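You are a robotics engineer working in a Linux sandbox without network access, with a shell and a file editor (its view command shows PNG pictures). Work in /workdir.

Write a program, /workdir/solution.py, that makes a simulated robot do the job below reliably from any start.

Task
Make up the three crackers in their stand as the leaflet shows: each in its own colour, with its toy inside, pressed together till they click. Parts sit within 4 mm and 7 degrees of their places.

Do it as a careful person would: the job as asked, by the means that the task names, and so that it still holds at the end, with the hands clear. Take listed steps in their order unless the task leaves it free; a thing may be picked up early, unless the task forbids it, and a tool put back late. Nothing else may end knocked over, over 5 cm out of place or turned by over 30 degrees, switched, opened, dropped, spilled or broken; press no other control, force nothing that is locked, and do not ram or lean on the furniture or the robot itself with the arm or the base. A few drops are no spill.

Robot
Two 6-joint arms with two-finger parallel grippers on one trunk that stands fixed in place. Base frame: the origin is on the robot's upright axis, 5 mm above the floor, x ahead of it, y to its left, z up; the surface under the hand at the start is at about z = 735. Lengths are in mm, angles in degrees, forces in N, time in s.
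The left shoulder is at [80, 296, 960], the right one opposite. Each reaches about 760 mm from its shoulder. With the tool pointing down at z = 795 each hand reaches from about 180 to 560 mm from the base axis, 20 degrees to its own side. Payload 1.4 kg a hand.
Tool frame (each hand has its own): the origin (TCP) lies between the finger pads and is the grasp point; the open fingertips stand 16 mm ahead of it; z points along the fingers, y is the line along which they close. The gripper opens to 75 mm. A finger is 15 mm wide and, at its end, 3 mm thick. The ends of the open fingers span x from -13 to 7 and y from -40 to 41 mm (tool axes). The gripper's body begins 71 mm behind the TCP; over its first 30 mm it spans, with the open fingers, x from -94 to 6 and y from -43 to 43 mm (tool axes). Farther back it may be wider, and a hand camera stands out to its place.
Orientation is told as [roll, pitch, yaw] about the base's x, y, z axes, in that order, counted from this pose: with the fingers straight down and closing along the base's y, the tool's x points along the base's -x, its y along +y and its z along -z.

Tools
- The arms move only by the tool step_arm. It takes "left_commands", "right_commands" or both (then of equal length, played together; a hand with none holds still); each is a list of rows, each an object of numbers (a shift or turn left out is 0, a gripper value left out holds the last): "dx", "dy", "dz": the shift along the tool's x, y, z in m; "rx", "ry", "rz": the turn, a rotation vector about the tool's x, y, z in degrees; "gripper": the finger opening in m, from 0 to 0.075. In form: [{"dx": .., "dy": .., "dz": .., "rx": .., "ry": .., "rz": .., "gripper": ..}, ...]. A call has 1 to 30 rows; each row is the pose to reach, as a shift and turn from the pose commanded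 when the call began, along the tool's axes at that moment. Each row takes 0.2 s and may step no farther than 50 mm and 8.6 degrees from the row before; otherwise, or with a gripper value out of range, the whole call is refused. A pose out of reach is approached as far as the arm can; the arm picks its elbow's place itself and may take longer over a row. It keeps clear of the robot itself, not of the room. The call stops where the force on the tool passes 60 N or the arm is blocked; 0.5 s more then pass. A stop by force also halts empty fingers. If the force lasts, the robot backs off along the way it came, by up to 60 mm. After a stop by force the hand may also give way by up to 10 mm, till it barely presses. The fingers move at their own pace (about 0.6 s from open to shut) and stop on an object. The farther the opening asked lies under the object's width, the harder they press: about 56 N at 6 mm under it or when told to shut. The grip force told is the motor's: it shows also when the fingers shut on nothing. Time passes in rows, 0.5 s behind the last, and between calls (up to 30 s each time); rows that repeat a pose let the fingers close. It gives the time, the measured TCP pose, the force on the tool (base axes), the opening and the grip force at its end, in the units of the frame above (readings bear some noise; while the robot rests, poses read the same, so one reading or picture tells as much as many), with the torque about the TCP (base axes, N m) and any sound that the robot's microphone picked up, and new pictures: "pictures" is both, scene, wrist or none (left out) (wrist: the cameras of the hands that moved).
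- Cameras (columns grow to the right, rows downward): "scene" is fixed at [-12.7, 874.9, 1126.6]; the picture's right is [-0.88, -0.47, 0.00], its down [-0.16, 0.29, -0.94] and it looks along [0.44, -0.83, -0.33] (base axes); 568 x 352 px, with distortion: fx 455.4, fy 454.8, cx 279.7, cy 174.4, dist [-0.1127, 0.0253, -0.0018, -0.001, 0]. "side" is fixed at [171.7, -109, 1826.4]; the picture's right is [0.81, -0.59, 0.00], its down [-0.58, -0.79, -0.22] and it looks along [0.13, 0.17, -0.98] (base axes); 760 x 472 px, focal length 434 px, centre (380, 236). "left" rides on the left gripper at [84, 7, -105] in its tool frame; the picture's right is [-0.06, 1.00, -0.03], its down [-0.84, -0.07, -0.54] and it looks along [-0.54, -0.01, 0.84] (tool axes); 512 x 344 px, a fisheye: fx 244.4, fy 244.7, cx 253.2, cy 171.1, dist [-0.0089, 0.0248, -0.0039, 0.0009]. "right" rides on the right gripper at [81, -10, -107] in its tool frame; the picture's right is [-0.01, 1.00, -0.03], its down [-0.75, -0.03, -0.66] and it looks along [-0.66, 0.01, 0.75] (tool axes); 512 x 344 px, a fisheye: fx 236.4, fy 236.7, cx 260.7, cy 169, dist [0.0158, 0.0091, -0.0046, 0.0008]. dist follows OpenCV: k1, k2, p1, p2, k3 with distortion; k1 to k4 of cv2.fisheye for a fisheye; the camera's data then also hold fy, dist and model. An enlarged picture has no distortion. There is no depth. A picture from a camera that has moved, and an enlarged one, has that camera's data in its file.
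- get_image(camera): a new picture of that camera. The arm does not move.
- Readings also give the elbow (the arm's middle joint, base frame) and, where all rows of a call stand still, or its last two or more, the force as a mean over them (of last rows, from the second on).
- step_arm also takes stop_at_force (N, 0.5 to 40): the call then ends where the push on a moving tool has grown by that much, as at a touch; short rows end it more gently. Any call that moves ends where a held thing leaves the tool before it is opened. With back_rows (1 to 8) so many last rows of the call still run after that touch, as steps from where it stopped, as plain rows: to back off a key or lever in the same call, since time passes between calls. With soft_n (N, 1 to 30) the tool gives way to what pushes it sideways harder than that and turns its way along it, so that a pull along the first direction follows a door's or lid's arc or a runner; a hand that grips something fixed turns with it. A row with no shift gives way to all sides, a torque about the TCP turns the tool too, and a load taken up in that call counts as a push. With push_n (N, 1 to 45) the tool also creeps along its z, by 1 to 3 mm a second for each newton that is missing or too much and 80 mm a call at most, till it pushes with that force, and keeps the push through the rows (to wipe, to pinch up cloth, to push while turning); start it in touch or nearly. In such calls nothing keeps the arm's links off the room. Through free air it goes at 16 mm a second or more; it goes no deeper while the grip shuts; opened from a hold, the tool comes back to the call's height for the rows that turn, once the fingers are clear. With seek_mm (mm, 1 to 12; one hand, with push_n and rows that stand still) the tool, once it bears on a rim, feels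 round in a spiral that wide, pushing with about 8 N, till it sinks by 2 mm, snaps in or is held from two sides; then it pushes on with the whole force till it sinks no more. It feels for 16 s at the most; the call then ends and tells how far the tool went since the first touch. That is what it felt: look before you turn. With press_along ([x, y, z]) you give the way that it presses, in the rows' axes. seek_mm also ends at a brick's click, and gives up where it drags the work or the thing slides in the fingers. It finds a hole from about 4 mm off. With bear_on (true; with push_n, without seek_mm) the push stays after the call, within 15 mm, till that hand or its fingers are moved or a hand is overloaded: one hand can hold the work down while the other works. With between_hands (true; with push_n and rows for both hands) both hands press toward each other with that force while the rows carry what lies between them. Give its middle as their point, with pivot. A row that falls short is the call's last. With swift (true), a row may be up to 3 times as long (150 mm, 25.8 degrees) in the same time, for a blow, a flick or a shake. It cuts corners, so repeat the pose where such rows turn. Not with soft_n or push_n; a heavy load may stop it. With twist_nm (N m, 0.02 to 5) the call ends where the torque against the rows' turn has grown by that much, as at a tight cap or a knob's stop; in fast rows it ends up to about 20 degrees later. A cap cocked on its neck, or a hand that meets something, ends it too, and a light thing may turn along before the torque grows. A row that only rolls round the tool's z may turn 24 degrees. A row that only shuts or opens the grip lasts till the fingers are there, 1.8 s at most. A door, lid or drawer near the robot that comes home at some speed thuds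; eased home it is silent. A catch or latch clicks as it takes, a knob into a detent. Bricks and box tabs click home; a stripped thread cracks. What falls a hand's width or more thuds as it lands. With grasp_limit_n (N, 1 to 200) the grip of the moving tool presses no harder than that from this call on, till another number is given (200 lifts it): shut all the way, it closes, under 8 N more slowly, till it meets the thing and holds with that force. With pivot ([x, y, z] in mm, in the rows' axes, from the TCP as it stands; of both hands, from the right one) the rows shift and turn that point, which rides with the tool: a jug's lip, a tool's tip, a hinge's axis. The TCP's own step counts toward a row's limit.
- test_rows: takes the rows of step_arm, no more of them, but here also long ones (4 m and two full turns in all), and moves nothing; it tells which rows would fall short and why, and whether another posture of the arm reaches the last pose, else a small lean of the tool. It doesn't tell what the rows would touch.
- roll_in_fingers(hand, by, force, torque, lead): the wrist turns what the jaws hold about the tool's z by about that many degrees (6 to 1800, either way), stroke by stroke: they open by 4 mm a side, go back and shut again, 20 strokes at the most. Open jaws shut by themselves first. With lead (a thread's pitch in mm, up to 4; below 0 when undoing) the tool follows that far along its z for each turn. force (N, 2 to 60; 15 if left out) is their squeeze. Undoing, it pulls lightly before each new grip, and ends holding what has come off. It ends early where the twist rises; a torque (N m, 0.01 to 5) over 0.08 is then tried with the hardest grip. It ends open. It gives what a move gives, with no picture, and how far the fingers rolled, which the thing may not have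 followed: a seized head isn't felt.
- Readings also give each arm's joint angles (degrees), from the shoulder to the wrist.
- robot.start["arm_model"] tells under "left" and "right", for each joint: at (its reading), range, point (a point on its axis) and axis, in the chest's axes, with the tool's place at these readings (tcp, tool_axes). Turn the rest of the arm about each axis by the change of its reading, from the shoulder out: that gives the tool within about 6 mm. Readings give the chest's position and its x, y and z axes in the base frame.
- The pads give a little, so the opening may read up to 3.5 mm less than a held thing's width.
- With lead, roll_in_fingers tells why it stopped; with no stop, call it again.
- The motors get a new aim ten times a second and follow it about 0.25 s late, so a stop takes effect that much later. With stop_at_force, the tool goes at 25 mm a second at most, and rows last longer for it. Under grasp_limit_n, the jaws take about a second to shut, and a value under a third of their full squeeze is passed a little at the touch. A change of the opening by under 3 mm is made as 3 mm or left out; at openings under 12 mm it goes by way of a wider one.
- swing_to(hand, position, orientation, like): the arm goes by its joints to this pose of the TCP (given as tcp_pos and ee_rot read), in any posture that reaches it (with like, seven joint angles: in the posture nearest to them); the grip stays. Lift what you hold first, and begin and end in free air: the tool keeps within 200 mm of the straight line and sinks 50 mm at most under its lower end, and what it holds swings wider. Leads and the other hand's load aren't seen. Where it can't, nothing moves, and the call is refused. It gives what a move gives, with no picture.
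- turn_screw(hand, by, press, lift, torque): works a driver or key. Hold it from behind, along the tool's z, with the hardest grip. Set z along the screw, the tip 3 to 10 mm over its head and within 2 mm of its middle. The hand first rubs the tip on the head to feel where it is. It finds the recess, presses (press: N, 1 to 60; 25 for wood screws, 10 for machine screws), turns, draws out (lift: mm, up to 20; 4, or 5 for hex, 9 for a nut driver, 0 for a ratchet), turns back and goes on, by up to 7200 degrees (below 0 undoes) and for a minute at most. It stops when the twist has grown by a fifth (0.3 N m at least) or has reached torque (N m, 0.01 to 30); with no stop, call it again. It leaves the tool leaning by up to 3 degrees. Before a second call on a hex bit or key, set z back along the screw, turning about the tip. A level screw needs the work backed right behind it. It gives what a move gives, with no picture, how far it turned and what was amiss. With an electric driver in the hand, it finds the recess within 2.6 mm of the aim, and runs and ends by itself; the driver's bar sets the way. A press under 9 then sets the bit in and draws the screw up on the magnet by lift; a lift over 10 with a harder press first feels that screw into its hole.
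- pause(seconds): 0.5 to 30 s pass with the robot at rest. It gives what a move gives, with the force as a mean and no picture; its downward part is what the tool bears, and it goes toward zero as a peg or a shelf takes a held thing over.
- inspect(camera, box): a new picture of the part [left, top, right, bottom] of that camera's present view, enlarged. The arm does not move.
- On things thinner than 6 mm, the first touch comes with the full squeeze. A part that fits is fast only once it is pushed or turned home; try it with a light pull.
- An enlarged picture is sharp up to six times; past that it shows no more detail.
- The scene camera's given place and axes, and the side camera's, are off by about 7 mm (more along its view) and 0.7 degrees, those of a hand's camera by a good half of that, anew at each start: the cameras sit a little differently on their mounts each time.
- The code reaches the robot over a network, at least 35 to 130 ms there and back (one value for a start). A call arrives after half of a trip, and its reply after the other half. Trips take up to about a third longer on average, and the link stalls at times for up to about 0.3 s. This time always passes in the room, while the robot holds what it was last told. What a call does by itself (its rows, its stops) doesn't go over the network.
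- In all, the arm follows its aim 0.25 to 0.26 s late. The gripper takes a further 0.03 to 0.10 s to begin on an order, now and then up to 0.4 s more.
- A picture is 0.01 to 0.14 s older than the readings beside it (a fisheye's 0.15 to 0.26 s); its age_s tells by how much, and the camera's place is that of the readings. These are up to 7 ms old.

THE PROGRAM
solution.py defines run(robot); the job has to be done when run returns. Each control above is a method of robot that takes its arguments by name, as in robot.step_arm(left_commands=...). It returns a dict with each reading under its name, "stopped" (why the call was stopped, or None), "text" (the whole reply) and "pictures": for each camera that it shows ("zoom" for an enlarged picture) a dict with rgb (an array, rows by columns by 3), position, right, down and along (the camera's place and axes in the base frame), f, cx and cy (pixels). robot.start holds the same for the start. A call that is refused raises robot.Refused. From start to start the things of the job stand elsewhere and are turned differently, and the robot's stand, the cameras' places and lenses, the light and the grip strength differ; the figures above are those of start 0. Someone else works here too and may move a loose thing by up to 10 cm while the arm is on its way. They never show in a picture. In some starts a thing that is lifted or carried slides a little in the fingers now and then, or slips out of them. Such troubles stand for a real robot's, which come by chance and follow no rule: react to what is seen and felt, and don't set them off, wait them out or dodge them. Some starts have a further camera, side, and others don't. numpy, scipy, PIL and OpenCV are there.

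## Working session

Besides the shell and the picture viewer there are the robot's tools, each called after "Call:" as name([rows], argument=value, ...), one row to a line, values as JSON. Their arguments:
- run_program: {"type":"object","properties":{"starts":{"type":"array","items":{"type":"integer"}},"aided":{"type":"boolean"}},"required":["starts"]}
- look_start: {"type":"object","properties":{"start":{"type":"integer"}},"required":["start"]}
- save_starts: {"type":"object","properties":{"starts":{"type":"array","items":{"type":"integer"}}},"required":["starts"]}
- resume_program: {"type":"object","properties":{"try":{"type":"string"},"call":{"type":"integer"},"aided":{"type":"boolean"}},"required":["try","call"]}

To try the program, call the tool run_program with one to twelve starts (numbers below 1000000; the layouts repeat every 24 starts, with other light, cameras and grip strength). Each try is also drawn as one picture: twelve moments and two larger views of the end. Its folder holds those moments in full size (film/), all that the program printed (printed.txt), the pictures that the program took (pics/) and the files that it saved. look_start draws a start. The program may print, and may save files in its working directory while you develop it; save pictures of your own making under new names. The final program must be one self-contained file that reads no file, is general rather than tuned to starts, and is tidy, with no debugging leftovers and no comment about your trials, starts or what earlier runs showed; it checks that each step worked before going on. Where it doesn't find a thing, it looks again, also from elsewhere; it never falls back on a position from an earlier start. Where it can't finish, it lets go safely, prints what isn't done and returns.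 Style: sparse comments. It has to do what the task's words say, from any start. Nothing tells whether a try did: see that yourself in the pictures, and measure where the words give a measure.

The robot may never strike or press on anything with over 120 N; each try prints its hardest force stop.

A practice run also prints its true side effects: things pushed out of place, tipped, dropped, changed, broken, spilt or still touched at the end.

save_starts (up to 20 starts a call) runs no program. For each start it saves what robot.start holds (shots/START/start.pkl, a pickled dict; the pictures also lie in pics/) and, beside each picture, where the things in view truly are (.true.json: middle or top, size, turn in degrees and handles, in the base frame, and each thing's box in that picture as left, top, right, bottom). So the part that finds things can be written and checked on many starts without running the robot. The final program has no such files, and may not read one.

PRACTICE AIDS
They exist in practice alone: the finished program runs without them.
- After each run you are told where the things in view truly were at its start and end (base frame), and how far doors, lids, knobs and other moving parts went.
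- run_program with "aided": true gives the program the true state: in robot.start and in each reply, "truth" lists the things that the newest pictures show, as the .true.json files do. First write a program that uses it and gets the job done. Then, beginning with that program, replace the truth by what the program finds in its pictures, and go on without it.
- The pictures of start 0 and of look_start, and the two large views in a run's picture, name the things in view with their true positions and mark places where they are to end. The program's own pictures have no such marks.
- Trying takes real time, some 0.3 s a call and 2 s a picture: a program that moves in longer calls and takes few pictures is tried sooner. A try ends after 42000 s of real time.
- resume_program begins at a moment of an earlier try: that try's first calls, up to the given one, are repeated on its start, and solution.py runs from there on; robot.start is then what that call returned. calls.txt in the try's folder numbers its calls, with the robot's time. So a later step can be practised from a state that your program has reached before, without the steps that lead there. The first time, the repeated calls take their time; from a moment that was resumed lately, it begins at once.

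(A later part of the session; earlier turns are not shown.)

```bash
cd /workdir && cat src/p8_job.py
```

```text
# ---------------------------------------------------------------- the job

# postures of the left arm; the right one mirrors them
SURVEY = np.array([[26, 23, 81, 82, 33, -77], [-23, 0, 83, 84, -17, -64], [-42, 3, 123, 77, -31, 28],
                   [-17, 31, 76, 83, -27, 64], [-10, 35, 36, 84, 8, -25], [-16, -11, 86, 83, -4, 32],
                   [3, -18, 129, 47, 30, 67], [2, 36, 42, 84, -8, 20], [41, 21, 68, 77, 26, 73]], float)
PARK = np.array([55, -15, 100, 70, 0, 0.])
SQUEEZE = {"foot": 22, "toy": 14, "tube": 15, "crown": 22}
IN_HAND = (8, 1, 8, 1, 12, 1)
AT_REST = (12, 12, 1.5, 4, 4, 20)
SPANS = (10, 5, 2.5, 1.5)
HARDEST_PUSH = 48


def mirrored(arm, q):
    return q * np.where([1, 0, 0, 0, 1, 1], -SIDE[arm.hand], 1)


def twist_between(a, b):
    """The least turn that sets thing a like thing b."""
    return b.R @ a.R.T if isinstance(a.shape, Block) else align(a.axis, b.axis)


def underside(thing):
    return thing.p - thing.axis * thing.height / 2


def top_of(thing):
    return thing.p + thing.axis * thing.height / 2


def offset(thing, goal):
    """How far the thing's underside is beside and above its place, and its tilt."""
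    shift = underside(thing) - underside(goal)
    return norm(shift[:2]), shift[2], angle(thing.axis, goal.axis)


def seated(thing, goal, tolerance=3):
    beside, above, tilt = offset(thing, goal)
    return beside < tolerance and abs(above) < tolerance and tilt < 2 * tolerance


def engaged(thing, goal):
    """Whether a push fit is far enough in to stand by itself."""
    return thing.kind in PUSH_FITS and seated(thing, goal, 5.5)


def locate(thing, photo, others, turns):
    """Fit a thing close to where it is expected and, failing that, farther afield."""
    near = fit(thing, [photo], others, SPANS, (4, 4, 3.5) + turns)
    far = fit(thing, [photo], others, (20,) + SPANS, (12, 12, 8) + turns) if near.support < .55 else near
    return far if far.support > near.support + .1 else near


class Job:
    def __init__(self, robot):
        self.robot, self.sounds, self.done, self.clicked, self.click_force = robot, set(), set(), set(), 12
        self.arms = [Arm(robot, hand, self.sounds) for hand in SIDE]
        self.room, self.watcher = Room(self.arms), None

    # ---- moving about

    def travel(self, arm, joints, opening=None):
        arm.follow(self.room.route(arm, joints, opening or arm.gap), opening=opening, pace=.6 if arm.held else 1)

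    def park(self, *arms):
        for arm in sorted(arms, key=lambda arm: self.room.gap(arm, arm.joints, arm.gap)):
            if abs(arm.joints - mirrored(arm, PARK)).max() > 10:
                self.travel(arm, mirrored(arm, PARK), None if arm.held else 75)

    def partner(self, arm):
        return self.arms[arm is self.arms[0]]

    def back_off(self, arm):
        """Draw the open hand away along the clearest of a few lines."""
        (R, p), shares = arm.pose, np.linspace(.15, 1, 6)[:, None]
        ways = unit(np.array([-R[:, 2], Z - 2 * R[:, 2], Z - R[:, 2], Z, Z - R[:, 0], Z + R[:, 0]])) * BACK_OFF
        joints = arm.solve(R, p + shares * ways[:, None])
        gaps = np.where(arm.leeway(joints) > 0, self.room.gap(arm, np.nan_to_num(joints), arm.gap), -99)
        best = (np.minimum(gaps, 3).sum(1) - np.arange(len(ways))).argmax()
        reachable = joints[best][np.logical_and.accumulate(gaps[best] > -99)]
        if len(reachable):
            arm.follow(reachable)

    # ---- looking

    def first_survey(self):
        room, photos = self.room, []
        for arm in self.arms:
            arm.take_up()
        for shift in np.array([[0] * 6, [6, -4, -3, -5, 0, 12], [-5, -6, 0, -8, 0, -12]]):
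            for q, arm in itertools.product(SURVEY + shift, self.arms):
                arm.follow(mirrored(arm, q), opening=75)
                photos.append(arm.photo())
            with contextlib.suppress(Trouble):
                points = calibrate(self.arms, photos)
                room.leaflets = find_leaflets(points, room.floor)
                find(room, [STAND], photos)
            if STAND in room.things:
                break
        else:
            raise Trouble("the stand is nowhere to be seen")
        stand = room.things[STAND]
        room.size, room.floor = stand.size, stand.p[2] - stand.height / 2
        room.mat, room.leaflets = find_mat(room, photos), find_leaflets(points, room.floor)
        self.search(photos)

    def survey(self, thorough):
        """Look over the whole table again, from further places if thorough, and find what is no longer where it was."""
        room, photos = self.room, []
        self.sounds.discard("thud")
        for arm in self.arms:
            postures = list(mirrored(arm, SURVEY))
            for x, y in lattice([280, 560], [80, 330, 580]) if thorough else ():
                place = np.array([x, -SIDE[arm.hand] * y, room.floor + 20])
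                with contextlib.suppress(Trouble):
                    postures.append(room.viewpoint(arm, [Thing("toy", "red", 1, np.eye(3), place)], 80))
            for q in postures:
                with contextlib.suppress(Trouble):
                    if room.gap(arm, q, 75) > 25:
                        self.travel(arm, q, 75)
                        photos.append(arm.photo())
            self.park(arm)
        self.follow_stand(photos)
        for known in [thing for key, thing in room.things.items() if key not in self.done | {STAND}]:
            seen = room.add(judge(known, photos, room.others(known)))
            if seen.merit < .15 or norm(seen.p - known.p) > 6:
                del room.things[known.key]
        for colour in COLOURS:
            self.recheck(colour, photos)
        self.search(photos, 7 if thorough else 4)

    def follow_stand(self, photos):
        """Find the stand again, in case it has slid."""
        room, known = self.room, self.room.things[STAND]
        seen = judge(known, photos, room.others(known))
        if seen.merit < .25:
            seen = ranked([seen] + candidates(room, known, photos, 4))[0]
        if seen.merit < .1:
            raise Trouble("the stand is nowhere to be seen")
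        self.move_work((seen.p - known.p) * [1, 1, 0], heading(seen.R[:, 0]) - heading(known.R[:, 0]))

    def move_work(self, shift, yaw=0):
        """Note a new place for the stand and all that is built on it."""
        room, twist, middle = self.room, spin(Z, yaw), self.room.things[STAND].p
        for thing in [room.things[key] for key in self.done | {STAND}]:
            room.add(thing.at(twist @ thing.R, middle + shift + twist @ (thing.p - middle)))

    def recheck(self, colour, photos):
        """Go down a cracker to the first part that shows in its place. Those above it are no longer done."""
        room = self.room
        for key in [key for key in PARTS[::-1] if key[1] == colour and base_key(*key) in self.done | {STAND}]:
            goal = seat(room, *key)
            if key in self.done or key not in room.things:
                seen = judge(room.add(goal), photos, room.others(goal))
                if seen.merit < .25 or not seated(seen, goal):
                    seen = self.examine(goal) if key in self.done or seen.merit > .1 else None
                if seen and key in self.done and seated(seen, goal, 4.5 if goal.kind == "toy" else 7):
                    return
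                self.done.discard(key)
                del room.things[key]
                if seen:
                    room.add(seen)
            if key in room.things and engaged(room.things[key], goal):
                return

    def search(self, photos, count=4):
        """Find the missing parts, and whatever else lies about."""
        room = self.room
        find(room, [key for key in PARTS if key not in room.things and key[0] != "toy"], photos, count)
        for colour in COLOURS:
            if ("toy", colour) not in room.things:
                self.find_toy(Thing("toy", colour, room.size), photos, count)
        self.park(*self.arms)
        room.clutter = find_clutter(room, photos)

    def find_toy(self, toy, photos, count):
        """Toys are too small to tell from afar: take a close look at the likeliest places."""
        room, visited = self.room, []
        for guess in sorted(candidates(room, toy, photos, count), key=lambda t: -t.merit * room.nearness(t.p)):
            if guess.merit > .1 and len(visited) < count - 2 and all(norm(guess.p - p) > 25 for p in visited):
                visited.append(guess.p)
                if seen := self.examine(guess):
                    room.add(seen)
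                    return

    def examine(self, guess):
        """The thing's pose from close-ups of two sides, or None if it is not there."""
        room, photos, others = self.room, [], self.room.others(guess)
        for arm in sorted(self.arms, key=lambda a: norm(guess.p - shoulder(a.hand))):
            with contextlib.suppress(Trouble):
                while len(photos) < 2:
                    self.park(self.partner(arm))
                    self.travel(arm, room.viewpoint(arm, [guess], 35 + 15 * len(photos), [p.p for p in photos]), 75)
                    photos.append(arm.close_up([guess], 18))
        guesses = [guess] + (guesses_at(room, guess, guess.p, photos) if guess.kind == "toy" and photos else [])
        seen = ranked(judge(trial, photos, others) for trial in guesses)[0]
        least = {"die": .62, "bell": .72, "toadstool": .68}.get(str(guess), .45) + .2 * (1 - room.nearness(seen.p))
        return seen if seen.support > least else None

    def compare(self, thing, photos):
        """Measure a part against the one that it goes on; each photo tells the two ways across its line of sight.
        Gives the part with its tilt corrected and its place relative to it, or None if no photo shows both."""
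        room, goal = self.room, seat(self.room, *thing.key)
        base, others = room.things[base_key(*thing.key)], room.others(thing)
        weights, values = [np.diag([.01, .01, .03])], [[underside(goal) - underside(thing), thing.axis, 0 * Z]]
        for photo in photos:
            top = locate(thing, photo, others, (2, 2, 2))
            under = locate(base, photo, [t for t in others if t is not base] + [top], (.3, .3, .7))
            if min(top.support, under.support) > .42:
                ray = unit(goal.p - photo.p)
                weights.append((np.eye(3) - .98 * np.outer(ray, ray)) * top.support * under.support)
                place = under.world(base.local(underside(goal)))
                values.append([place - underside(top), top.axis, place - underside(goal)])
        if len(weights) == 1:
            return None
        way, axis, shift = np.linalg.solve(sum(weights), (weights @ inverse(np.array(values))).sum(0)).T
        self.move_work(shift * [.6, .6, 0])
        goal.p = goal.p - underside(goal) + underside(thing) + way
        return thing.at(align(thing.axis, axis) @ thing.R, underside(thing) + unit(axis) * thing.height / 2), goal

    def joint_photos(self, arm, thing):
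        goal = seat(self.room, *thing.key)
        under = goal.at(goal.R, goal.p - 12 * Z) if thing.kind == "foot" else self.room.things[base_key(*thing.key)]
        photos = [hand.close_up([thing, under], 25 if thing.kind == "foot" else 10) for hand in (arm, self.watcher) if hand]
        if self.watcher:
            photos[1].balls = placed(hand_balls(arm, arm.gap), *arm.pose)
        return photos

    def measure(self, arm, thing=None):
        """The given or else the held part, and its place, as this arm reckons. The watcher moves if it sees too little."""
        eyes = []
        while True:
            photos = self.joint_photos(arm, thing or arm.load)
            if measured := self.compare(thing or self.feel(arm, photos[0]), photos):
                return measured
            eyes.append(photos[-1].p)
            if len(eyes) == 3:
                raise Trouble(f"the {thing or arm.held} does not show over its place")
            self.post_watcher(arm, thing or arm.load, eyes)

    def sight(self, arm):
        """Where the held part has to go."""
        load, goal = self.measure(arm)
        arm.hold(load)
        return goal

    def feel(self, arm, photo):
        """Measure where the held part sits in the fingers."""
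        load, (R, p), things = arm.load, arm.pose, self.room.things.values()
        if arm.gap < 5:
            raise Trouble(f"the {load} is no longer in the fingers")
        best = fit(load, [photo], things, (12, 6, 3, 1.5), IN_HAND, R)
        for slide, tilt in lattice([0, 14], [0, -20, 20, -45, 45])[1:]:
            if best.support < .55:
                twist = spin(R[:, 1], tilt)
                trial = load.at(twist @ load.R, p + twist @ (load.p - p) - Z * slide * load.radius / 22)
                best = max(best, fit(trial, [photo], things, (12, 6, 3, 1.5), IN_HAND, R), key=lambda t: t.support + .05 * (t is best))
        if best.support < .3:
            raise Trouble(f"the {load} does not show in the fingers")
        arm.hold(best)
        return best

    # ---- handling

    def grasp(self, plan):
        """Close the fingers on the thing. False if a last look shows that the plan no longer fits it."""
        room, arm, thing = self.room, plan.arm, plan.thing
        self.travel(arm, arm.solve(plan.R, plan.p - BACK_OFF * plan.R[:, 2]), plan.opening)
        seen = fit(thing, [arm.close_up([thing])], room.others(thing), SPANS, AT_REST)
        if seen.support < .5:
            del room.things[thing.key]
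            raise Trouble(f"the {thing} is not where it was")
        twist = twist_between(thing, room.add(seen))
        if norm(seen.p - thing.p) > 7 or norm(turn_of(twist)) > 12:
            return False
        R, p = twist @ plan.R, seen.p + twist @ (plan.p - thing.p)
        if arm.leeway(arm.solve(R, p)) < 2 or thing.kind == "toy" and str(thing) != "die":
            R = plan.R
        arm.settle(R, p - 40 * R[:, 2], 1.5)
        arm.settle(R, p, 1, tries=4)
        arm.fingers(0, grasp_limit_n=SQUEEZE[thing.kind])
        if not 1.1 * thing.radius < arm.gap < 2 * thing.radius + 4:
            arm.fingers(plan.opening)
            raise Trouble(f"the fingers missed the {thing}")
        arm.hold(room.things.pop(thing.key))
        arm.held.p[1] = 0
        self.clicked.discard(thing.key)
        self.sounds.discard("click")
        return True

    def lift(self, arm, height=40):
        R, p = arm.pose
        arm.line(R, p + Z * height)
        self.feel(arm, arm.close_up([arm.load]))

    def grip_options(self, arm, goal, rise=40):
        return Options(self.room, arm, goal, arm.held.R.T[None], -(arm.held.p @ arm.held.R)[None], rise=rise, least=GRAZING)

    def lower(self, arm, goal, height, tolerance=None, tries=6):
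        """Bring the held part to this height over its goal: within the tolerance, or else in one slow move."""
        R = twist_between(arm.load, goal) @ arm.pose[0]
        p = goal.p + Z * height - R @ arm.held.p
        if tolerance:
            arm.settle(R, p, tolerance, arm.held.p - R[2] * goal.stature, tries)
        else:
            arm.ease(R, p)

    def release(self, arm, thing, opening):
        arm.fingers(opening)
        arm.held = None
        self.room.add(thing)
        self.back_off(arm)

    def set_down(self, arm, rest=None):
        """Put the held thing on the mat: on this rest if the grip allows, else on any."""
        options = self.grip_options(arm, rest) if rest else None
        if not options or options.cost[0] > 40:
            poses = rests(self.room, arm.load, False) + rests(self.room, arm.load, True)
            options = min((self.grip_options(arm, pose) for pose in poses), default=None,
                          key=lambda o: o.cost[0] + angle(o.thing.axis, Z) / 10)
        if not options or np.isinf(options.cost[0]):
            raise Trouble(f"there is no place to set the {arm.held} down")
        rest = options.thing
        self.travel(arm, arm.solve(options.R[0], options.p[0] + 40 * Z))
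        self.feel(arm, arm.close_up([arm.load]))
        for height in 30, 5:
            self.lower(arm, rest, height, 1.5, 3)
        self.lower(arm, rest, -1.5)
        self.release(arm, arm.load, options.opening[0])

    def post_watcher(self, arm, thing, eyes=()):
        """Bring the other hand's camera to see the thing's joint from the side, out of the working arm's way."""
        watcher, goal, (R, p) = self.partner(arm), seat(self.room, *thing.key), arm.pose
        rise = thing.p[2] - goal.p[2] if arm.held else 30
        p = p - Z * rise
        joints = arm.solve(R, p + [Z * rise, 0 * Z, -BACK_OFF * R[:, 2]])
        joints = np.where(np.isnan(joints), arm.joints, joints)
        body = np.vstack(np.concatenate([placed(OTHER_HAND, *arm.forward(joints)), arm_balls(arm, joints)], 1))
        hand = np.vstack([placed(hand_balls(arm, arm.gap), R, p), arm_balls(arm, joints[1])])
        joint = goal.at(goal.R, goal.p if goal.kind == "foot" else underside(goal))
        joint.key, joint.size = base_key(*goal.key), goal.size * (2 if goal.kind == "toy" else 1)
        self.watcher, eyes = watcher, [arm.camera(joints[1])[1], *eyes]
        for _ in range(2):
            with contextlib.suppress(Trouble):
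                return self.travel(watcher, self.room.viewpoint(watcher, [joint], 25, eyes, hand, body), 75)
        self.watcher = None
        self.park(watcher)

    def place(self, arm):
        """Carry the held part to its seat and put it in."""
        room, kind, key = self.room, arm.held.kind, arm.held.key
        options = self.grip_options(arm, seat(room, *key), HOVER[kind])
        if options.cost[0] > 40:
            room.detours[key] += 1
            return self.set_down(arm)
        self.travel(arm, arm.solve(options.R[0], options.p[0] + Z * HOVER[kind]))
        self.post_watcher(arm, arm.load)
        goal = self.sight(arm)
        if kind == "tube":
            self.check_toy(arm)
            self.lower(arm, goal, HOVER[kind] - 12, 1.2)
            goal = self.sight(arm)
        self.lower(arm, goal, HOVER[kind] - 15, 1.2)
        goal = self.insert(arm, goal)
        self.release(arm, goal, options.opening[0])
        self.check(arm, goal, kind not in PUSH_FITS)

    def check_toy(self, arm):
        """See that the toy still stands there before its tube hides it."""
        toy = self.room.things["toy", arm.held.colour]
        seen = fit(toy, self.joint_photos(arm, toy), self.room.others(toy) + [arm.load], (8, 4, 2), noise=.4)
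        if seen.support < .35 and not self.room.mishaps[arm.held.key]:
            self.room.mishaps[arm.held.key] += 1
            raise Trouble(f"the {toy} does not show on its foot")

    def insert(self, arm, goal):
        """Line the held part up and ease it down, anew whenever it lands on the rim."""
        depth, rest = DEPTH[goal.kind] * goal.size, 1 if goal.kind in PUSH_FITS else -.6
        for attempt in range(7):
            self.lower(arm, goal, depth + 7, 1.2)
            goal = self.sight(arm)
            for tolerance in .6, .7, .9, 1.1:
                self.lower(arm, goal, depth + 2, .35, 8)
                goal = self.sight(arm)
                if offset(arm.load, goal)[0] < tolerance:
                    break
            for nudge in range(3):
                self.lower(arm, goal, rest - nudge)
                goal = self.sight(arm)
                beside, above, _ = offset(arm.load, goal)
                if "click" in self.sounds and engaged(arm.load, goal):
                    return goal
                if (above > depth - 4) if depth else (beside > 1.6 + .15 * attempt):
                    break
                if above < rest + 1.8 or nudge == 2:
                    return goal
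        self.room.mishaps[goal.key] += 2
        raise Trouble(f"the {goal} does not go in")

    def tamp(self, thing):
        """Press a part home with the fingertips on its top."""
        room, goal, leans = self.room, seat(self.room, *thing.key), np.arange(-45, 46, 5)
        grip_R, tips = spin(Y, leans) @ DOWN, [1.5, 0, 16] - np.clip(leans / 3, -3, 3)[:, None] * X
        choices = [Options(room, arm, thing, grip_R, Z * thing.height / 2 - apply(grip_R, tips), rise=30, push=36) for arm in self.arms]
        plan = Plan(choices, choices, room.rng.random(len(leans)) * room.mishaps[thing.key])
        if np.isinf(plan.cost):
            raise Trouble(f"neither hand can press the {thing}")
        arm = plan.arm
        self.travel(arm, arm.solve(plan.R, plan.p + 30 * Z), 2 * thing.radius - 5 if thing.kind == "tube" else 18)
        self.post_watcher(arm, thing)
        force = self.press_home(arm, self.touch(arm, thing, plan.R, (top_of(thing) - plan.p) @ plan.R))
        self.back_off(arm)
        unheard = force >= HARDEST_PUSH and room.mishaps[thing.key] > 2
        self.check(arm, goal, force > self.click_force if thing.key in self.clicked else unheard)

    def touch(self, arm, thing, R, tip):
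        """Set the point between the fingertips on the middle of the thing's top. Gives the thing as last seen."""
        for attempt in range(9):
            thing = fit(thing, [arm.close_up([thing])], self.room.others(thing), SPANS, AT_REST)
            if thing.support < .45:
                raise Trouble(f"the {thing} is not where it was")
            p, miss = top_of(thing) - R @ tip, abs((top_of(thing) - arm.pose[1]) @ arm.pose[0] - tip)
            if (miss < (2.5, .6 + .1 * attempt if thing.kind == "tube" else 3, 3)).all():
                return thing
            arm.settle(R, p + Z * (3.5 if attempt else 12), .5 if attempt else 1.5, tip)
            if attempt:
                arm.ease(R, p - 1.5 * Z)
        raise Trouble(f"the fingertips keep missing the {thing}")

    def press_home(self, arm, thing):
        """Push down in steps to a little over the force that clicks, unless the hand wanders off. Gives the force reached."""
        (R, p), force = arm.pose, 0
        while force < HARDEST_PUSH and (thing.key not in self.clicked or force < self.click_force + 4):
            force += 3
            arm.press(R, p, top_of(thing), force)
            self.note_sounds(thing, force)
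            moved = arm.pose[1] - p
            if abs(moved @ R[:, 1]) > (2.8 if thing.kind == "tube" else 5) or norm(moved[:2]) > 6 or -moved[2] > 8 + force / 3:
                break
        for share in .7, .4, .15, 0:
            arm.press(R, p, top_of(thing), force * share)
        arm.ease(R, p + 8 * Z)
        return force

    def note_sounds(self, thing, force=0):
        """A click is this part going home. A pop may be any joint opening, which pressing the crowns shuts again."""
        if "click" in self.sounds:
            self.clicked.add(thing.key)
            self.click_force = min(max(self.click_force, force), HARDEST_PUSH - 4)
        if "pop" in self.sounds:
            self.done -= {("crown", colour) for colour in COLOURS}
        self.sounds -= {"click", "pop"}

    def check(self, arm, thing, finished):
        """Count a part as done if nothing is left to do to it and it shows in its place."""
        seen, goal = self.measure(arm, thing)
        self.room.add(seen.at(seen.R, seen.p - goal.p + seat(self.room, *thing.key).p))
        if finished and seated(seen, goal):
            self.done.add(thing.key)
        else:
            self.room.mishaps[thing.key] += 1
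        self.note_sounds(thing)

    # ---- the order of work

    def step(self):
        """Work on the easiest part of the leaflet's first unfinished step."""
        room, kind = self.room, next(key[0] for key in PARTS if key not in self.done)
        things = [thing for key, thing in room.things.items() if key[0] == kind and key not in self.done]
        if not things:
            raise Trouble(f"a {kind} is nowhere to be seen")
        for thing in things:
            if engaged(thing, seat(room, *thing.key)):
                return self.tamp(thing)
        plan = cheapest(plan_for(room, thing) for thing in things)
        if np.isinf(plan.cost):
            plan = cheapest(plan_for(room, thing, GRAZING) for thing in things)
        wanted = plan.thing
        for other in sorted(room.others(wanted), key=lambda other: other.bulk(wanted.p[None])[0])[:3]:
            if np.isinf(plan.cost) and other.key not in self.done | {STAND}:
                plan = plan_aside(room, other)
        if np.isinf(plan.cost):
            raise Trouble(f"neither hand can take the {wanted}")
        if self.grasp(plan):
            self.lift(plan.arm)
            if plan.final:
                self.place(plan.arm)
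            else:
                room.detours[plan.thing.key] += 1
                self.set_down(plan.arm, plan.goal)

    def let_go(self):
        """Set down whatever is held and bring both hands clear."""
        for arm in self.arms:
            if arm.held and engaged(arm.load, seat(self.room, *arm.held.key)):
                self.release(arm, arm.load, arm.gap + 12)
            if arm.held and arm.gap > 5:
                with contextlib.suppress(Trouble):
                    self.lift(arm, 45)
                    self.park(self.partner(arm))
                    self.set_down(arm)
            if arm.held:
                arm.fingers(min(arm.gap + 20, 75))
                arm.held = None
            if self.room.gap(arm, arm.joints, arm.gap) < 15:
                self.back_off(arm)
        self.park(*self.arms)

    def work(self):
        self.first_survey()
        troubles = 0
        for _ in range(60):
            try:
                if troubles:
                    self.let_go()
                    self.survey(thorough=troubles > 1)
                if len(self.done) == len(PARTS):
                    return
                self.step()
                self.park(*self.arms)
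                if "thud" in self.sounds:
                    raise Trouble("something was heard to fall")
                troubles = 0
            except (Trouble, self.robot.Refused) as error:
                troubles += 1
                if troubles > 5:
                    raise
                print(f"Looking again: {error}.")


def run(robot):
    job = Job(robot)
    try:
        job.work()
    except (Trouble, robot.Refused) as error:
        print(f"Giving up: {error}.")
    with contextlib.suppress(Trouble, robot.Refused):
        job.let_go()
    left = [str(Thing(*key)) for key in PARTS if key not in job.done]
    print(f"Not in place: {', '.join(left)}." if left else "All three crackers are made up.")
```

```bash
cd /workdir && cat dev/wrap.py dev/sm.py dev/tm.py
```

```text
# ---------------------------------------------------------------- dev wrapper
import time,pickle,sys,traceback
np.set_printoptions(precision=1,suppress=True,linewidth=200)
_S=dict(n=0,calls=0,t=0,ph=0,T={},job=None,trouble=0)
_LOG=open('log.txt','w')
def log(*a): print(f"[{_S['calls']} {_S['t']:.0f}s]",*a,file=_LOG,flush=True)
def tname(kind,c): return 'cracker stand' if kind=='stand' else {'red':'wooden die','green':'little brass bell','blue':'toy toadstool'}[c] if kind=='toy' else f'{c} cracker {kind}'
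class _Robot:
    def __init__(s,r): s.r=r;s.start=r.start;s.Refused=r.Refused
    def __getattr__(s,n):
        def f(**k):
            _S['calls']+=1
            try:o=getattr(s.r,n)(**k)
            except s.Refused as e:log('REFUSED',n,e);raise
            _S['t']=o.get('t',_S['t'])
            for t in o.get('truth') or []:_S['T'][t['name']]=t
            for c in COLOURS:
                t,u=(next((x for x in o.get('truth') or [] if x['name']==tname(k,c)),None) for k in('toy','foot'))
                if t and u and _S['job'] and ('toy',c) in _S['job'].done:
                    d=np.r_[np.array(t['centre'][:2])-u['centre'][:2],t['tilt']/2]
                    if c not in _S or norm(d-_S[c])>1.5:_S[c]=d;log('TOY',c,d)
            for l in o['text'].split('\n'):
                if n in('step_arm','swing_to') and not re.match('(t|left_|right_|chest|heard)',l) and (h:=re.sub(r'[-\d.]+','',l)) and _S.setdefault(h,0)<4:_S[h]+=1;log('TEXT',l[:300])
            if o.get('stopped'):log('STOPPED',o['stopped'])
            for l in o['text'].split('\n'):
                if any(w in l for w in('click','thud','sound','crack ','heard')):log('SOUND',l[:150])
            return o
        return f
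def _overlay(ph,things,others):
    im=ph.rgb[:,:,::-1].copy()
    for t in things:
        P,_,d,w=find_edges(t,ph,1,[o for o in others if o.key!=t.key])
        for u,k in zip(ph.project(P)[0],((w>.2)&(abs(d)<.45)).any(1)): cv2.circle(im,tuple(np.round(u).astype(int).tolist()),2,(255,255,0) if k else (255,0,255),-1)
    return im
def _keep(ph):
    if not hasattr(ph,'id'):
        _S['ph']+=1;ph.id=_S['ph'];cv2.imwrite(f'p{ph.id:03d}.png',np.dstack([ph.rgb[:,:,::-1],ph.free*np.uint8(55)+np.uint8(200)]))
    return dict(id=ph.id,f=ph.f,centre=ph.centre,R=ph.R,p=ph.p.copy(),white=ph.white,balls=ph.balls)
def _t(t): return (t.kind,t.colour,t.size,t.R,t.p.copy())
_FITS=[]
_fit=fit
def fit(thing,photos,others=(),*a,**k):
    others=list(others);r=_fit(thing,photos,others,*a,**k);who=sys._getframe(1).f_code.co_name
    if who!='judge' or photos[0].f>400:
        _FITS.append((who,_t(thing),[_keep(p) for p in photos],[_t(o) for o in others],a,k,_t(r),r.support))
        log(f'   fit#{len(_FITS)-1} {who} {thing} n{len(photos)} s{r.support:.2f} d{r.p-thing.p} a{norm(turn_of(twist_between(thing,r))):.1f} tilt{angle(r.axis,Z):.1f}')
    return r
def _true(key):
    T=_S['T'];b=('stand','') if key[0]=='foot' else ('tube' if key[0]=='crown' else 'foot',key[1])
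    if tname(*key) in T and tname(*b) in T:
        t,u=T[tname(*key)],T[tname(*b)];d=np.array(t['centre'])-u['centre'];s=_S['job'].room.size
        if key[0]=='foot':d=d-spin(Z,u['yaw'])@[(COLOURS.index(key[1])-1)*88*s,6*s,0]
        d[2]-=s*{'foot':31,'toy':33+shape_of(*key).height/2,'tube':65.7,'crown':65.7}[key[0]];return f"TRUE {d} tilt {t['tilt']} base {u['centre']} {u['tilt']}"
    return ''
def _wrap(cls,name,before=None,after=None):
    f=getattr(cls,name)
    def g(s,*a,**k):
        if before:before(s,*a,**k)
        r=f(s,*a,**k)
        if after:after(s,r,*a,**k)
        return r
    setattr(cls,name,g)
def _dump():
    pickle.dump(_FITS,open('fits.pkl','wb'))
def _state(s,photos=()):
    r=s.room;_S['n']+=1
    pickle.dump(dict(things=[_t(t) for t in r.things.values()],room={k:v for k,v in vars(r).items() if k not in('arms','things')},done=set(s.done),clicked=set(s.clicked),click_force=s.click_force,photos=[_keep(p) for p in photos],
        arms=[{k:(_t(v) if k=='held' and v else v) for k,v in vars(a).items() if k not in('robot','reply','lens')} for a in s.arms]),open(f'state{_S["n"]:02d}.pkl','wb'));_dump();return f'state{_S["n"]}'
def _things(s,*a,**k): log('THINGS',' | '.join(f'{t} {t.p.round()} t{angle(t.axis,Z):.0f} m{t.merit:.2f}' for t in s.room.things.values() if t.key not in s.done),'size %.3f floor %.1f'%(s.room.size,s.room.floor),'done',len(s.done))
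_wrap(Job,'search',lambda s,p,*a,**k:log('SEARCH',_state(s,p)),_things)
def _step(s):
    log('STEP',_state(s))
    if _S['t']>2700:raise KeyboardInterrupt
_wrap(Job,'step',_step)
_wrap(Job,'grasp',lambda s,p:log('== GRASP',p.thing,p.arm.hand,'cost %.1f'%p.cost,'final',p.final,'lean %.0f'%angle(p.R[:,2],-Z),'open %.0f'%p.opening),lambda s,r,p:log('  grasped',r,'gap',p.arm.gap,'of %.1f'%(2*p.thing.radius),p.arm.force))
_wrap(Job,'sight',None,lambda s,r,arm,*a:log('  sight',np.array(offset(arm.load,r)),arm.load.p-r.p,_true(r.key),'lean %.0f'%angle(arm.pose[0][:,2],-Z),'watch',(w:=s.watcher) and np.array([norm(v:=w.camera(w.joints)[1]-r.p),90-angle(v,Z),(heading(v)-heading(arm.camera(arm.joints)[1]-r.p))%180]).round()))
_wrap(Job,'lower',None,lambda s,r,arm,g,h,*a,**k:log('  lower %.1f'%h if a else '  ease %.1f'%h,np.array(offset(arm.load,g)),'F',arm.force))
_wrap(Arm,'press',None,lambda s,r,R,p,pt,F,**k:log('  press %.0f'%F,s.pose[1]-p,'tilt %.1f'%norm(turn_of(s.pose[0]@R.T)),'F',s.force,'gap',s.gap))
_wrap(Job,'check',None,lambda s,r,arm,g,*a:log('  CHECK',g,g.key in s.done,'clicked',g.key in s.clicked,_true(g.key)))
_wrap(Job,'set_down',lambda s,arm,rest=None:log('  SET DOWN',rest and rest.p,_state(s)))
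_wrap(Job,'tamp',lambda s,t:log('== TAMP',t))
_wrap(Job,'press_home',lambda s,arm,*a:log('  tamping',arm.hand,'lean %.0f'%angle(arm.pose[0][:,2],-Z),arm.q))
_wrap(Job,'measure',None,lambda s,r,*a:sys._getframe(2).f_code.co_name=='check' and log('  final',np.array(offset(*r))))
_wrap(Arm,'take_up',lambda s:_S['calls']>2 and log('RESYNC',s.hand,s.aim-s.q,s.q,[f.name for f in traceback.extract_stack()[::-1][3:9] if f.name!='g']))
_wrap(Job,'touch',None,lambda s,r,arm,t,R,tip:log('  touched',(top_of(r)-arm.pose[1])@arm.pose[0]-tip))
_print=print
def print(*a,**k):
    if 'file' not in k:
        log('PRINT',*a,' < '.join(f.name for f in traceback.extract_tb(sys.exc_info()[2])[::-1] if f.name!='g'))
        _S['trouble']+=1
        if _S['trouble']>MAX_TROUBLE and 'again' in a[0]:_print(*a);raise KeyboardInterrupt
    _print(*a,**k)
_run=run
MAX_TROUBLE=6
def run(robot):
    t0=time.time();_wrap(Job,'__init__',None,lambda s,*a:_S.update(job=s))
    try:_run(_Robot(robot))
    except BaseException:log(traceback.format_exc());_print(traceback.format_exc()[-80:])
    _dump();log('END real %.0f cpu %.0f'%(time.time()-t0,time.process_time()))
import sys,glob,re
for f in sorted(g for a in sys.argv[1:] for g in glob.glob(f'/workdir/runs/{a}*/log.txt')):
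    out=[];snd='';lo=1
    for l in open(f):
        m=re.match(r'\[(\d+) (\d+)s\] +(.*)',l)
        if not m:continue
        c,t,l=m.groups()
        if m:=re.match(r'== GRASP (.*) (left|right) cost (\S+) final (\w+) lean (\d+)',l):
            n=m[1].split();n=n[0][0]+n[1][:2].capitalize() if len(n)>1 else n[0][:4]
            out.append(f' | {n}{"*"*(m[4]!="True")} ')
        elif l.startswith('grasped False'):out.append('moved')
        elif l.startswith('ease'):out.append('e')
        elif l.startswith('== TAMP'):out.append(' T')
        elif l.startswith('SOUND'):
            snd=l.split()[-1]
            if snd!='snap':out.append(f'<{snd}@{c}>')
            else:out.append('s');sc=c
        elif l.startswith('press') and snd=='snap' and c==sc:out.append(l.split()[1]);snd=''
        elif l.startswith('final'):
            v=[float(x) for x in re.findall(r'-?\d+\.?\d*',l)]
            if v[0]>1.6 or v[2]>1.3 or abs(v[1])>2.6:out.append(f' {v}')
        elif l.startswith('PRINT'):out.append(f' !!@{c} '+l[6:].replace('Looking again: ','').replace('; the commanded pose is now the measured one','').replace('arm was stopped: stopped in row','')[:130])
        elif l.startswith('fit#'):
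            m=re.match(r'fit#(\d+) (\w+) .* s(\d\.\d+) ',l)
            if m and float(m[3])<.5 and m[2]!='judge' and int(m[1])>lo+15:lo=int(m[1]);out.append(f'(#{m[1]} {m[2][:4]} {m[3]})')
        elif l.startswith('TOY'):
            v=[float(x) for x in re.findall(r'-?\d+\.?\d*',l)]
            if sum(x*x for x in v)>4.1:out.append(f'<TOY{l[4]}@{c} {v[0]:.0f},{v[1]:.0f},{v[2]*2:.0f}>')
        elif l.startswith('RESYNC'):out.append(f'<R@{c}>')
        elif l.startswith('sight') and l.endswith('None'):out.append('N')
        elif l.startswith(('END','REFUSED')):out.append(f' {l} t{t}')
    print(f.split('/')[-2],''.join(out))
import sys,glob,re,numpy as np
for f in sorted(g for a in sys.argv[1:] for g in glob.glob(f'/workdir/runs/{a}*/log.txt')):
    T=open(f).read();s=float(re.search(r'size (\S+)',T)[1]);out=[]
    for m in re.finditer(r'CHECK (die|bell|toadstool) True .*TRUE \[(.*?)\]',T):out.append(m[1][0]+str([int(float(x)) for x in m[2].split()[:2]]))
    for b in T.split('== TAMP ')[1:]:
        b=b.split('CHECK')[0]
        if 'tube' not in b.split('\n')[0]:continue
        P=[(int(m[1]),np.array(m[2].split(),float),float(m[3])) for m in re.finditer(r'press (\d+) \[(.*?)\].*gap (\S+)',b)][:-4]
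        if P:out.append(f"| {b[0]} g{P[0][2]-40.8*s:+.1f} d{np.hypot(*P[min(1,len(P)-1)][1][:2]):.1f}/{max(np.hypot(*p[1][:2]) for p in P):.1f} z{P[-1][1][2]:.0f} F{P[-1][0]}"+'s'*('snap' in b))
    print(f.split('/')[-2],*out)
```

Call:
run_program(starts=[34,36,49,52,53,54,57,59], aided=true)

```text
start 34: the program ran to its end; ended at 1835 s after 1263 calls; force stops 0; side effects: none; picture: runs/017_start34/film.png
truly, at the start (base frame, mm): cracker stand middle [399.0, -66.0, 763.0], turned -88.0 degrees; red cracker foot middle [356.0, 187.0, 788.0], turned -9.0 degrees; wooden die middle [408.0, -379.0, 764.0], turned 175.0 degrees; green cracker foot middle [307.0, 267.0, 788.0], turned -132.0 degrees; little brass bell middle [351.0, -231.0, 767.0], turned 179.0 degrees; blue cracker foot middle [246.0, -125.0, 788.0], turned -135.0 degrees; toy toadstool middle [409.0, -282.0, 767.0], turned 97.0 degrees; red cracker tube middle [261.0, 85.0, 776.0], turned 157.0 degrees; red cracker crown middle [244.0, -262.0, 776.0], turned 75.0 degrees; green cracker tube middle [537.0, 232.0, 776.0], turned -176.0 degrees; green cracker crown middle [301.0, -376.0, 776.0], turned -67.0 degrees; blue cracker tube middle [457.0, 242.0, 776.0], turned 167.0 degrees; blue cracker crown middle [310.0, -303.0, 776.0], turned -109.0 degrees; cracker board middle [364.0, -44.0, 748.0], turned -102.0 degrees; cracker leaflet middle [696.0, -90.0, 876.0], turned -107.0 degrees
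truly, at the end (base frame, mm): cracker stand middle [399.0, -66.0, 763.0], turned -88.0 degrees; red cracker foot middle [403.0, 30.0, 796.0], turned -27.0 degrees; wooden die middle [403.0, 30.0, 843.0], turned -88.0 degrees; green cracker foot middle [406.0, -66.0, 796.0], turned 109.0 degrees; little brass bell middle [405.0, -65.0, 847.0], turned -169.0 degrees; blue cracker foot middle [409.0, -161.0, 796.0], turned 146.0 degrees; toy toadstool middle [409.0, -161.0, 847.0], turned 110.0 degrees; red cracker tube middle [403.0, 30.0, 867.0], turned 81.0 degrees; red cracker crown middle [403.0, 30.0, 938.0], turned -166.0 degrees; green cracker tube middle [406.0, -66.0, 867.0], turned 61.0 degrees; green cracker crown middle [406.0, -66.0, 938.0], turned 154.0 degrees; blue cracker tube middle [409.0, -161.0, 867.0], turned 62.0 degrees; blue cracker crown middle [409.0, -161.0, 938.0], turned 164.0 degrees; brass candle cup middle [395.0, -558.0, 768.0], turned -102.0 degrees; brass candle cup middle [377.0, -642.0, 768.0], turned -102.0 degrees; brass candle cup middle [464.0, -572.0, 768.0], turned -101.0 degrees
Looking again: the right arm was stopped: it fell short.
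Looking again: the right arm was stopped: it fell short.
Looking again: the right arm was stopped: it fell short.
All three crackers are made up.

start 36: the program ran to its end; ended at 1678 s after 1167 calls; force stops 0; side effects: none; picture: runs/017_start36/film.png
truly, at the start (base frame, mm): cracker stand middle [379.0, -127.0, 754.0], turned -136.0 degrees; red cracker foot middle [473.0, 87.0, 778.0], turned -62.0 degrees; wooden die middle [203.0, -369.0, 754.0], turned 115.0 degrees; green cracker foot middle [280.0, -426.0, 778.0], turned -64.0 degrees; little brass bell middle [407.0, -360.0, 758.0], turned 110.0 degrees; blue cracker foot middle [358.0, 120.0, 778.0], turned 31.0 degrees; toy toadstool middle [195.0, -469.0, 757.0], turned -152.0 degrees; red cracker tube middle [704.0, 67.0, 758.0], turned -27.0 degrees; red cracker crown middle [294.0, -514.0, 763.0], turned -46.0 degrees; green cracker tube middle [334.0, 193.0, 766.0], turned -180.0 degrees; green cracker crown middle [384.0, 62.0, 778.0], turned 9.0 degrees; blue cracker tube middle [420.0, 245.0, 758.0], turned 85.0 degrees; blue cracker crown middle [277.0, -336.0, 767.0], turned -94.0 degrees; cracker board middle [362.0, -143.0, 739.0], turned -101.0 degrees; cracker leaflet middle [595.0, -285.0, 868.0], turned -103.0 degrees; brass candle cup middle [381.0, -687.0, 759.0], turned -98.0 degrees
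truly, at the end (base frame, mm): cracker stand middle [379.0, -126.0, 754.0], turned -135.0 degrees; red cracker foot middle [449.0, -66.0, 786.0], turned -78.0 degrees; wooden die middle [447.0, -66.0, 831.0], turned -136.0 degrees; green cracker foot middle [384.0, -130.0, 786.0], turned -6.0 degrees; little brass bell middle [384.0, -131.0, 835.0], turned -35.0 degrees; blue cracker foot middle [319.0, -194.0, 786.0], turned 44.0 degrees; red cracker tube middle [449.0, -66.0, 854.0], turned -71.0 degrees; red cracker crown middle [449.0, -66.0, 922.0], turned 146.0 degrees; green cracker tube middle [384.0, -130.0, 854.0], turned 74.0 degrees; green cracker crown middle [384.0, -130.0, 922.0], turned -17.0 degrees; blue cracker tube middle [319.0, -194.0, 854.0], turned 54.0 degrees; blue cracker crown middle [319.0, -194.0, 922.0], turned 156.0 degrees; brass candle cup middle [381.0, -687.0, 759.0], turned -98.0 degrees; brass candle cup middle [369.0, -772.0, 759.0], turned -98.0 degrees; brass candle cup middle [449.0, -698.0, 759.0], turned -97.0 degrees
Looking again: the green foot is not where it was.
All three crackers are made up.

start 49: the program ran to its end; ended at 1419 s after 999 calls; force stops 0; side effects: none; picture: runs/017_start49/film.png
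truly, at the start (base frame, mm): cracker stand middle [474.0, 64.0, 761.0], turned -118.0 degrees; red cracker foot middle [592.0, 62.0, 783.0], turned -142.0 degrees; wooden die middle [474.0, -276.0, 762.0], turned 38.0 degrees; green cracker foot middle [369.0, 146.0, 783.0], turned 99.0 degrees; little brass bell middle [501.0, -159.0, 765.0], turned -3.0 degrees; blue cracker foot middle [553.0, 300.0, 783.0], turned -69.0 degrees; toy toadstool middle [370.0, -292.0, 765.0], turned -137.0 degrees; red cracker tube middle [484.0, 332.0, 773.0], turned -174.0 degrees; red cracker crown middle [540.0, -177.0, 773.0], turned -48.0 degrees; green cracker tube middle [588.0, 379.0, 773.0], turned 133.0 degrees; green cracker crown middle [396.0, -247.0, 773.0], turned -117.0 degrees; blue cracker tube middle [518.0, 421.0, 764.0], turned -102.0 degrees; blue cracker crown middle [557.0, -249.0, 773.0], turned 159.0 degrees; cracker board middle [465.0, 37.0, 747.0], turned -96.0 degrees
truly, at the end (base frame, mm): cracker stand middle [474.0, 64.0, 761.0], turned -118.0 degrees; red cracker foot middle [518.0, 135.0, 791.0], turned -140.0 degrees; wooden die middle [517.0, 135.0, 832.0], turned -118.0 degrees; green cracker foot middle [479.0, 61.0, 791.0], turned 60.0 degrees; little brass bell middle [478.0, 61.0, 835.0], turned 78.0 degrees; blue cracker foot middle [439.0, -12.0, 791.0], turned -107.0 degrees; toy toadstool middle [439.0, -11.0, 835.0], turned 83.0 degrees; red cracker tube middle [518.0, 135.0, 853.0], turned 97.0 degrees; red cracker crown middle [518.0, 135.0, 915.0], turned 172.0 degrees; green cracker tube middle [479.0, 61.0, 853.0], turned 109.0 degrees; green cracker crown middle [479.0, 61.0, 915.0], turned 153.0 degrees; blue cracker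 tube middle [439.0, -12.0, 853.0], turned 111.0 degrees; blue cracker crown middle [439.0, -12.0, 915.0], turned -161.0 degrees; beeswax candle middle [498.0, -474.0, 759.0], turned -80.0 degrees; brass candle cup middle [492.0, -554.0, 760.0], turned -93.0 degrees
All three crackers are made up.

start 52: the simulator could not run this start; take another

start 53: the program ran to its end; ended at 1982 s after 1267 calls; force stops 0; side effects: none; picture: runs/017_start53/film.png
truly, at the start (base frame, mm): cracker stand middle [509.0, -69.0, 766.0], turned -87.0 degrees; red cracker foot middle [350.0, -106.0, 788.0], turned 9.0 degrees; wooden die middle [545.0, -312.0, 766.0], turned -154.0 degrees; green cracker foot middle [668.0, 275.0, 780.0], turned -81.0 degrees; little brass bell middle [325.0, -252.0, 770.0], turned 175.0 degrees; blue cracker foot middle [350.0, -412.0, 788.0], turned 89.0 degrees; toy toadstool middle [394.0, -279.0, 769.0], turned -125.0 degrees; red cracker tube middle [332.0, 30.0, 775.0], turned -102.0 degrees; red cracker crown middle [604.0, -12.0, 778.0], turned -38.0 degrees; green cracker tube middle [483.0, 96.0, 778.0], turned -111.0 degrees; green cracker crown middle [480.0, -289.0, 778.0], turned -170.0 degrees; blue cracker tube middle [493.0, 250.0, 778.0], turned 127.0 degrees; blue cracker crown middle [503.0, -425.0, 778.0], turned -24.0 degrees; cracker board middle [469.0, -90.0, 752.0], turned -98.0 degrees
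truly, at the end (base frame, mm): cracker stand middle [509.0, -68.0, 766.0], turned -86.0 degrees; red cracker foot middle [510.0, 17.0, 796.0], turned 31.0 degrees; wooden die middle [509.0, 18.0, 839.0], turned -86.0 degrees; green cracker foot middle [515.0, -68.0, 796.0], turned -109.0 degrees; little brass bell middle [515.0, -69.0, 842.0], turned 138.0 degrees; blue cracker foot middle [520.0, -154.0, 796.0], turned 133.0 degrees; toy toadstool middle [522.0, -154.0, 842.0], turned -133.0 degrees; red cracker tube middle [510.0, 17.0, 860.0], turned -17.0 degrees; red cracker crown middle [604.0, -12.0, 778.0], turned -38.0 degrees; green cracker tube middle [515.0, -68.0, 860.0], turned 93.0 degrees; green cracker crown middle [515.0, -68.0, 925.0], turned 167.0 degrees; blue cracker tube middle [520.0, -154.0, 860.0], turned 83.0 degrees; blue cracker crown middle [520.0, -154.0, 925.0], turned 145.0 degrees; brass candle cup middle [530.0, -579.0, 773.0], turned -112.0 degrees
Looking again: neither hand can take the red crown.
Looking again: neither hand can take the red crown.
Looking again: neither hand can take the red crown.
Looking again: neither hand can take the red crown.
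Looking again: neither hand can take the red crown.
Giving up: neither hand can take the red crown.
Not in place: red crown.

start 54: the program ran to its end; ended at 1502 s after 1112 calls; force stops 0; side effects: none; picture: runs/017_start54/film.png
truly, at the start (base frame, mm): cracker stand middle [483.0, 15.0, 759.0], turned -118.0 degrees; red cracker foot middle [506.0, 201.0, 783.0], turned -31.0 degrees; wooden die middle [416.0, -139.0, 759.0], turned -69.0 degrees; green cracker foot middle [306.0, 277.0, 783.0], turned -159.0 degrees; little brass bell middle [324.0, -224.0, 763.0], turned 37.0 degrees; blue cracker foot middle [521.0, 308.0, 783.0], turned 75.0 degrees; toy toadstool middle [428.0, -204.0, 763.0], turned -79.0 degrees; red cracker tube middle [333.0, 131.0, 771.0], turned -160.0 degrees; red cracker crown middle [375.0, -255.0, 772.0], turned -36.0 degrees; green cracker tube middle [352.0, 436.0, 769.0], turned 139.0 degrees; green cracker crown middle [355.0, -160.0, 772.0], turned 158.0 degrees; blue cracker tube middle [428.0, 309.0, 771.0], turned -97.0 degrees; blue cracker crown middle [448.0, -252.0, 772.0], turned -86.0 degrees; cracker board middle [393.0, 54.0, 744.0], turned -92.0 degrees; beeswax candle middle [356.0, -439.0, 750.0], turned 168.0 degrees
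truly, at the end (base frame, mm): cracker stand middle [483.0, 15.0, 759.0], turned -118.0 degrees; red cracker foot middle [532.0, 93.0, 791.0], turned -38.0 degrees; wooden die middle [532.0, 93.0, 837.0], turned -118.0 degrees; green cracker foot middle [489.0, 12.0, 791.0], turned 103.0 degrees; little brass bell middle [489.0, 12.0, 840.0], turned -10.0 degrees; blue cracker foot middle [445.0, -68.0, 791.0], turned 27.0 degrees; toy toadstool middle [446.0, -68.0, 840.0], turned -88.0 degrees; red cracker tube middle [532.0, 93.0, 860.0], turned 3.0 degrees; red cracker crown middle [532.0, 93.0, 928.0], turned -151.0 degrees; green cracker tube middle [489.0, 12.0, 860.0], turned 16.0 degrees; green cracker crown middle [489.0, 12.0, 928.0], turned -165.0 degrees; blue cracker tube middle [445.0, -68.0, 860.0], turned 117.0 degrees; blue cracker crown middle [445.0, -68.0, 928.0], turned -110.0 degrees; beeswax candle middle [356.0, -439.0, 750.0], turned 168.0 degrees; brass candle cup middle [507.0, -467.0, 765.0], turned -93.0 degrees; brass candle cup middle [506.0, -555.0, 765.0], turned -94.0 degrees
Looking again: the right arm was stopped: stopped in row 10 (right hand): the held thing left the tool; the commanded pose is now the measured one.
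All three crackers are made up.

start 57: the program ran to its end; ended at 2734 s after 1504 calls; force stops 0; side effects: none; picture: runs/017_start57/film.png
truly, at the start (base frame, mm): cracker stand middle [441.0, 65.0, 761.0], turned -81.0 degrees; red cracker foot middle [368.0, 231.0, 785.0], turned 129.0 degrees; wooden die middle [399.0, -110.0, 761.0], turned 174.0 degrees; green cracker foot middle [296.0, 273.0, 785.0], turned -113.0 degrees; little brass bell middle [442.0, -154.0, 765.0], turned 125.0 degrees; blue cracker foot middle [319.0, 76.0, 785.0], turned 162.0 degrees; toy toadstool middle [612.0, -315.0, 756.0], turned 2.0 degrees; red cracker tube middle [437.0, 349.0, 773.0], turned 26.0 degrees; red cracker crown middle [354.0, -184.0, 774.0], turned -61.0 degrees; green cracker tube middle [463.0, 233.0, 773.0], turned -82.0 degrees; green cracker crown middle [568.0, -167.0, 774.0], turned -1.0 degrees; blue cracker tube middle [322.0, 154.0, 773.0], turned -54.0 degrees; blue cracker crown middle [549.0, -309.0, 769.0], turned -134.0 degrees; cracker board middle [417.0, 59.0, 746.0], turned -79.0 degrees
truly, at the end (base frame, mm): cracker stand middle [441.0, 65.0, 761.0], turned -81.0 degrees; red cracker foot middle [433.0, 158.0, 794.0], turned 99.0 degrees; wooden die middle [434.0, 158.0, 840.0], turned -81.0 degrees; green cracker foot middle [448.0, 65.0, 794.0], turned 143.0 degrees; little brass bell middle [449.0, 65.0, 844.0], turned 121.0 degrees; blue cracker foot middle [462.0, -27.0, 794.0], turned -145.0 degrees; toy toadstool middle [612.0, -315.0, 756.0], turned 2.0 degrees; red cracker tube middle [437.0, 349.0, 773.0], turned 26.0 degrees; red cracker crown middle [354.0, -184.0, 774.0],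 turned -61.0 degrees; green cracker tube middle [463.0, 233.0, 773.0], turned -82.0 degrees; green cracker crown middle [465.0, -163.0, 774.0], turned -94.0 degrees; blue cracker tube middle [322.0, 154.0, 773.0], turned -54.0 degrees; blue cracker crown middle [391.0, -255.0, 774.0], turned -160.0 degrees
Looking again: the right arm was stopped: stopped in row 16 (right hand): the held thing left the tool; the commanded pose is now the measured one.
Looking again: the right arm was stopped: stopped in row 7 (right hand): the held thing left the tool; the commanded pose is now the measured one.
KeyboardInterrupt
                    ^^^^^^^^^^^^^^^^^^^^^^^
KeyboardInterrupt

start 59: the program ran to its end; ended at 1749 s after 1133 calls; force stops 0; side effects: none; picture: runs/017_start59/film.png
truly, at the start (base frame, mm): cracker stand middle [429.0, -110.0, 766.0], turned -49.0 degrees; red cracker foot middle [543.0, 72.0, 789.0], turned -16.0 degrees; wooden die middle [276.0, -483.0, 758.0], turned -162.0 degrees; green cracker foot middle [279.0, -169.0, 789.0], turned -39.0 degrees; little brass bell middle [327.0, -287.0, 770.0], turned 115.0 degrees; blue cracker foot middle [370.0, 112.0, 789.0], turned 178.0 degrees; toy toadstool middle [289.0, -371.0, 769.0], turned -167.0 degrees; red cracker tube middle [571.0, 193.0, 778.0], turned 94.0 degrees; red cracker crown middle [411.0, -388.0, 778.0], turned 156.0 degrees; green cracker tube middle [459.0, 155.0, 778.0], turned -149.0 degrees; green cracker crown middle [214.0, -375.0, 778.0], turned -139.0 degrees; blue cracker tube middle [469.0, 240.0, 769.0], turned 76.0 degrees; blue cracker crown middle [392.0, -515.0, 773.0], turned -153.0 degrees; cracker board middle [396.0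, -125.0, 752.0], turned -103.0 degrees; brass candle cup middle [291.0, -683.0, 764.0], turned -49.0 degrees; brass candle cup middle [453.0, -679.0, 773.0], turned -70.0 degrees
truly, at the end (base frame, mm): cracker stand middle [429.0, -110.0, 766.0], turned -49.0 degrees; red cracker foot middle [375.0, -40.0, 797.0], turned -34.0 degrees; wooden die middle [375.0, -41.0, 841.0], turned -49.0 degrees; green cracker foot middle [434.0, -106.0, 797.0], turned 23.0 degrees; little brass bell middle [434.0, -106.0, 844.0], turned 177.0 degrees; blue cracker foot middle [492.0, -172.0, 797.0], turned 151.0 degrees; toy toadstool middle [492.0, -172.0, 844.0], turned 136.0 degrees; red cracker tube middle [375.0, -40.0, 863.0], turned 12.0 degrees; red cracker crown middle [375.0, -40.0, 929.0], turned -118.0 degrees; green cracker tube middle [434.0, -106.0, 863.0], turned 111.0 degrees; green cracker crown middle [434.0, -106.0, 929.0], turned 146.0 degrees; blue cracker tube middle [492.0, -172.0, 863.0], turned 104.0 degrees; blue cracker crown middle [492.0, -172.0, 929.0], turned -155.0 degrees; brass candle cup middle [291.0, -683.0, 764.0], turned -49.0 degrees; brass candle cup middle [356.0, -753.0, 773.0], turned -99.0 degrees; brass candle cup middle [453.0, -679.0, 773.0], turned -70.0 degrees
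Looking again: the green crown is not where it was.
Looking again: the right arm was stopped: it fell short.
All three crackers are made up.
```

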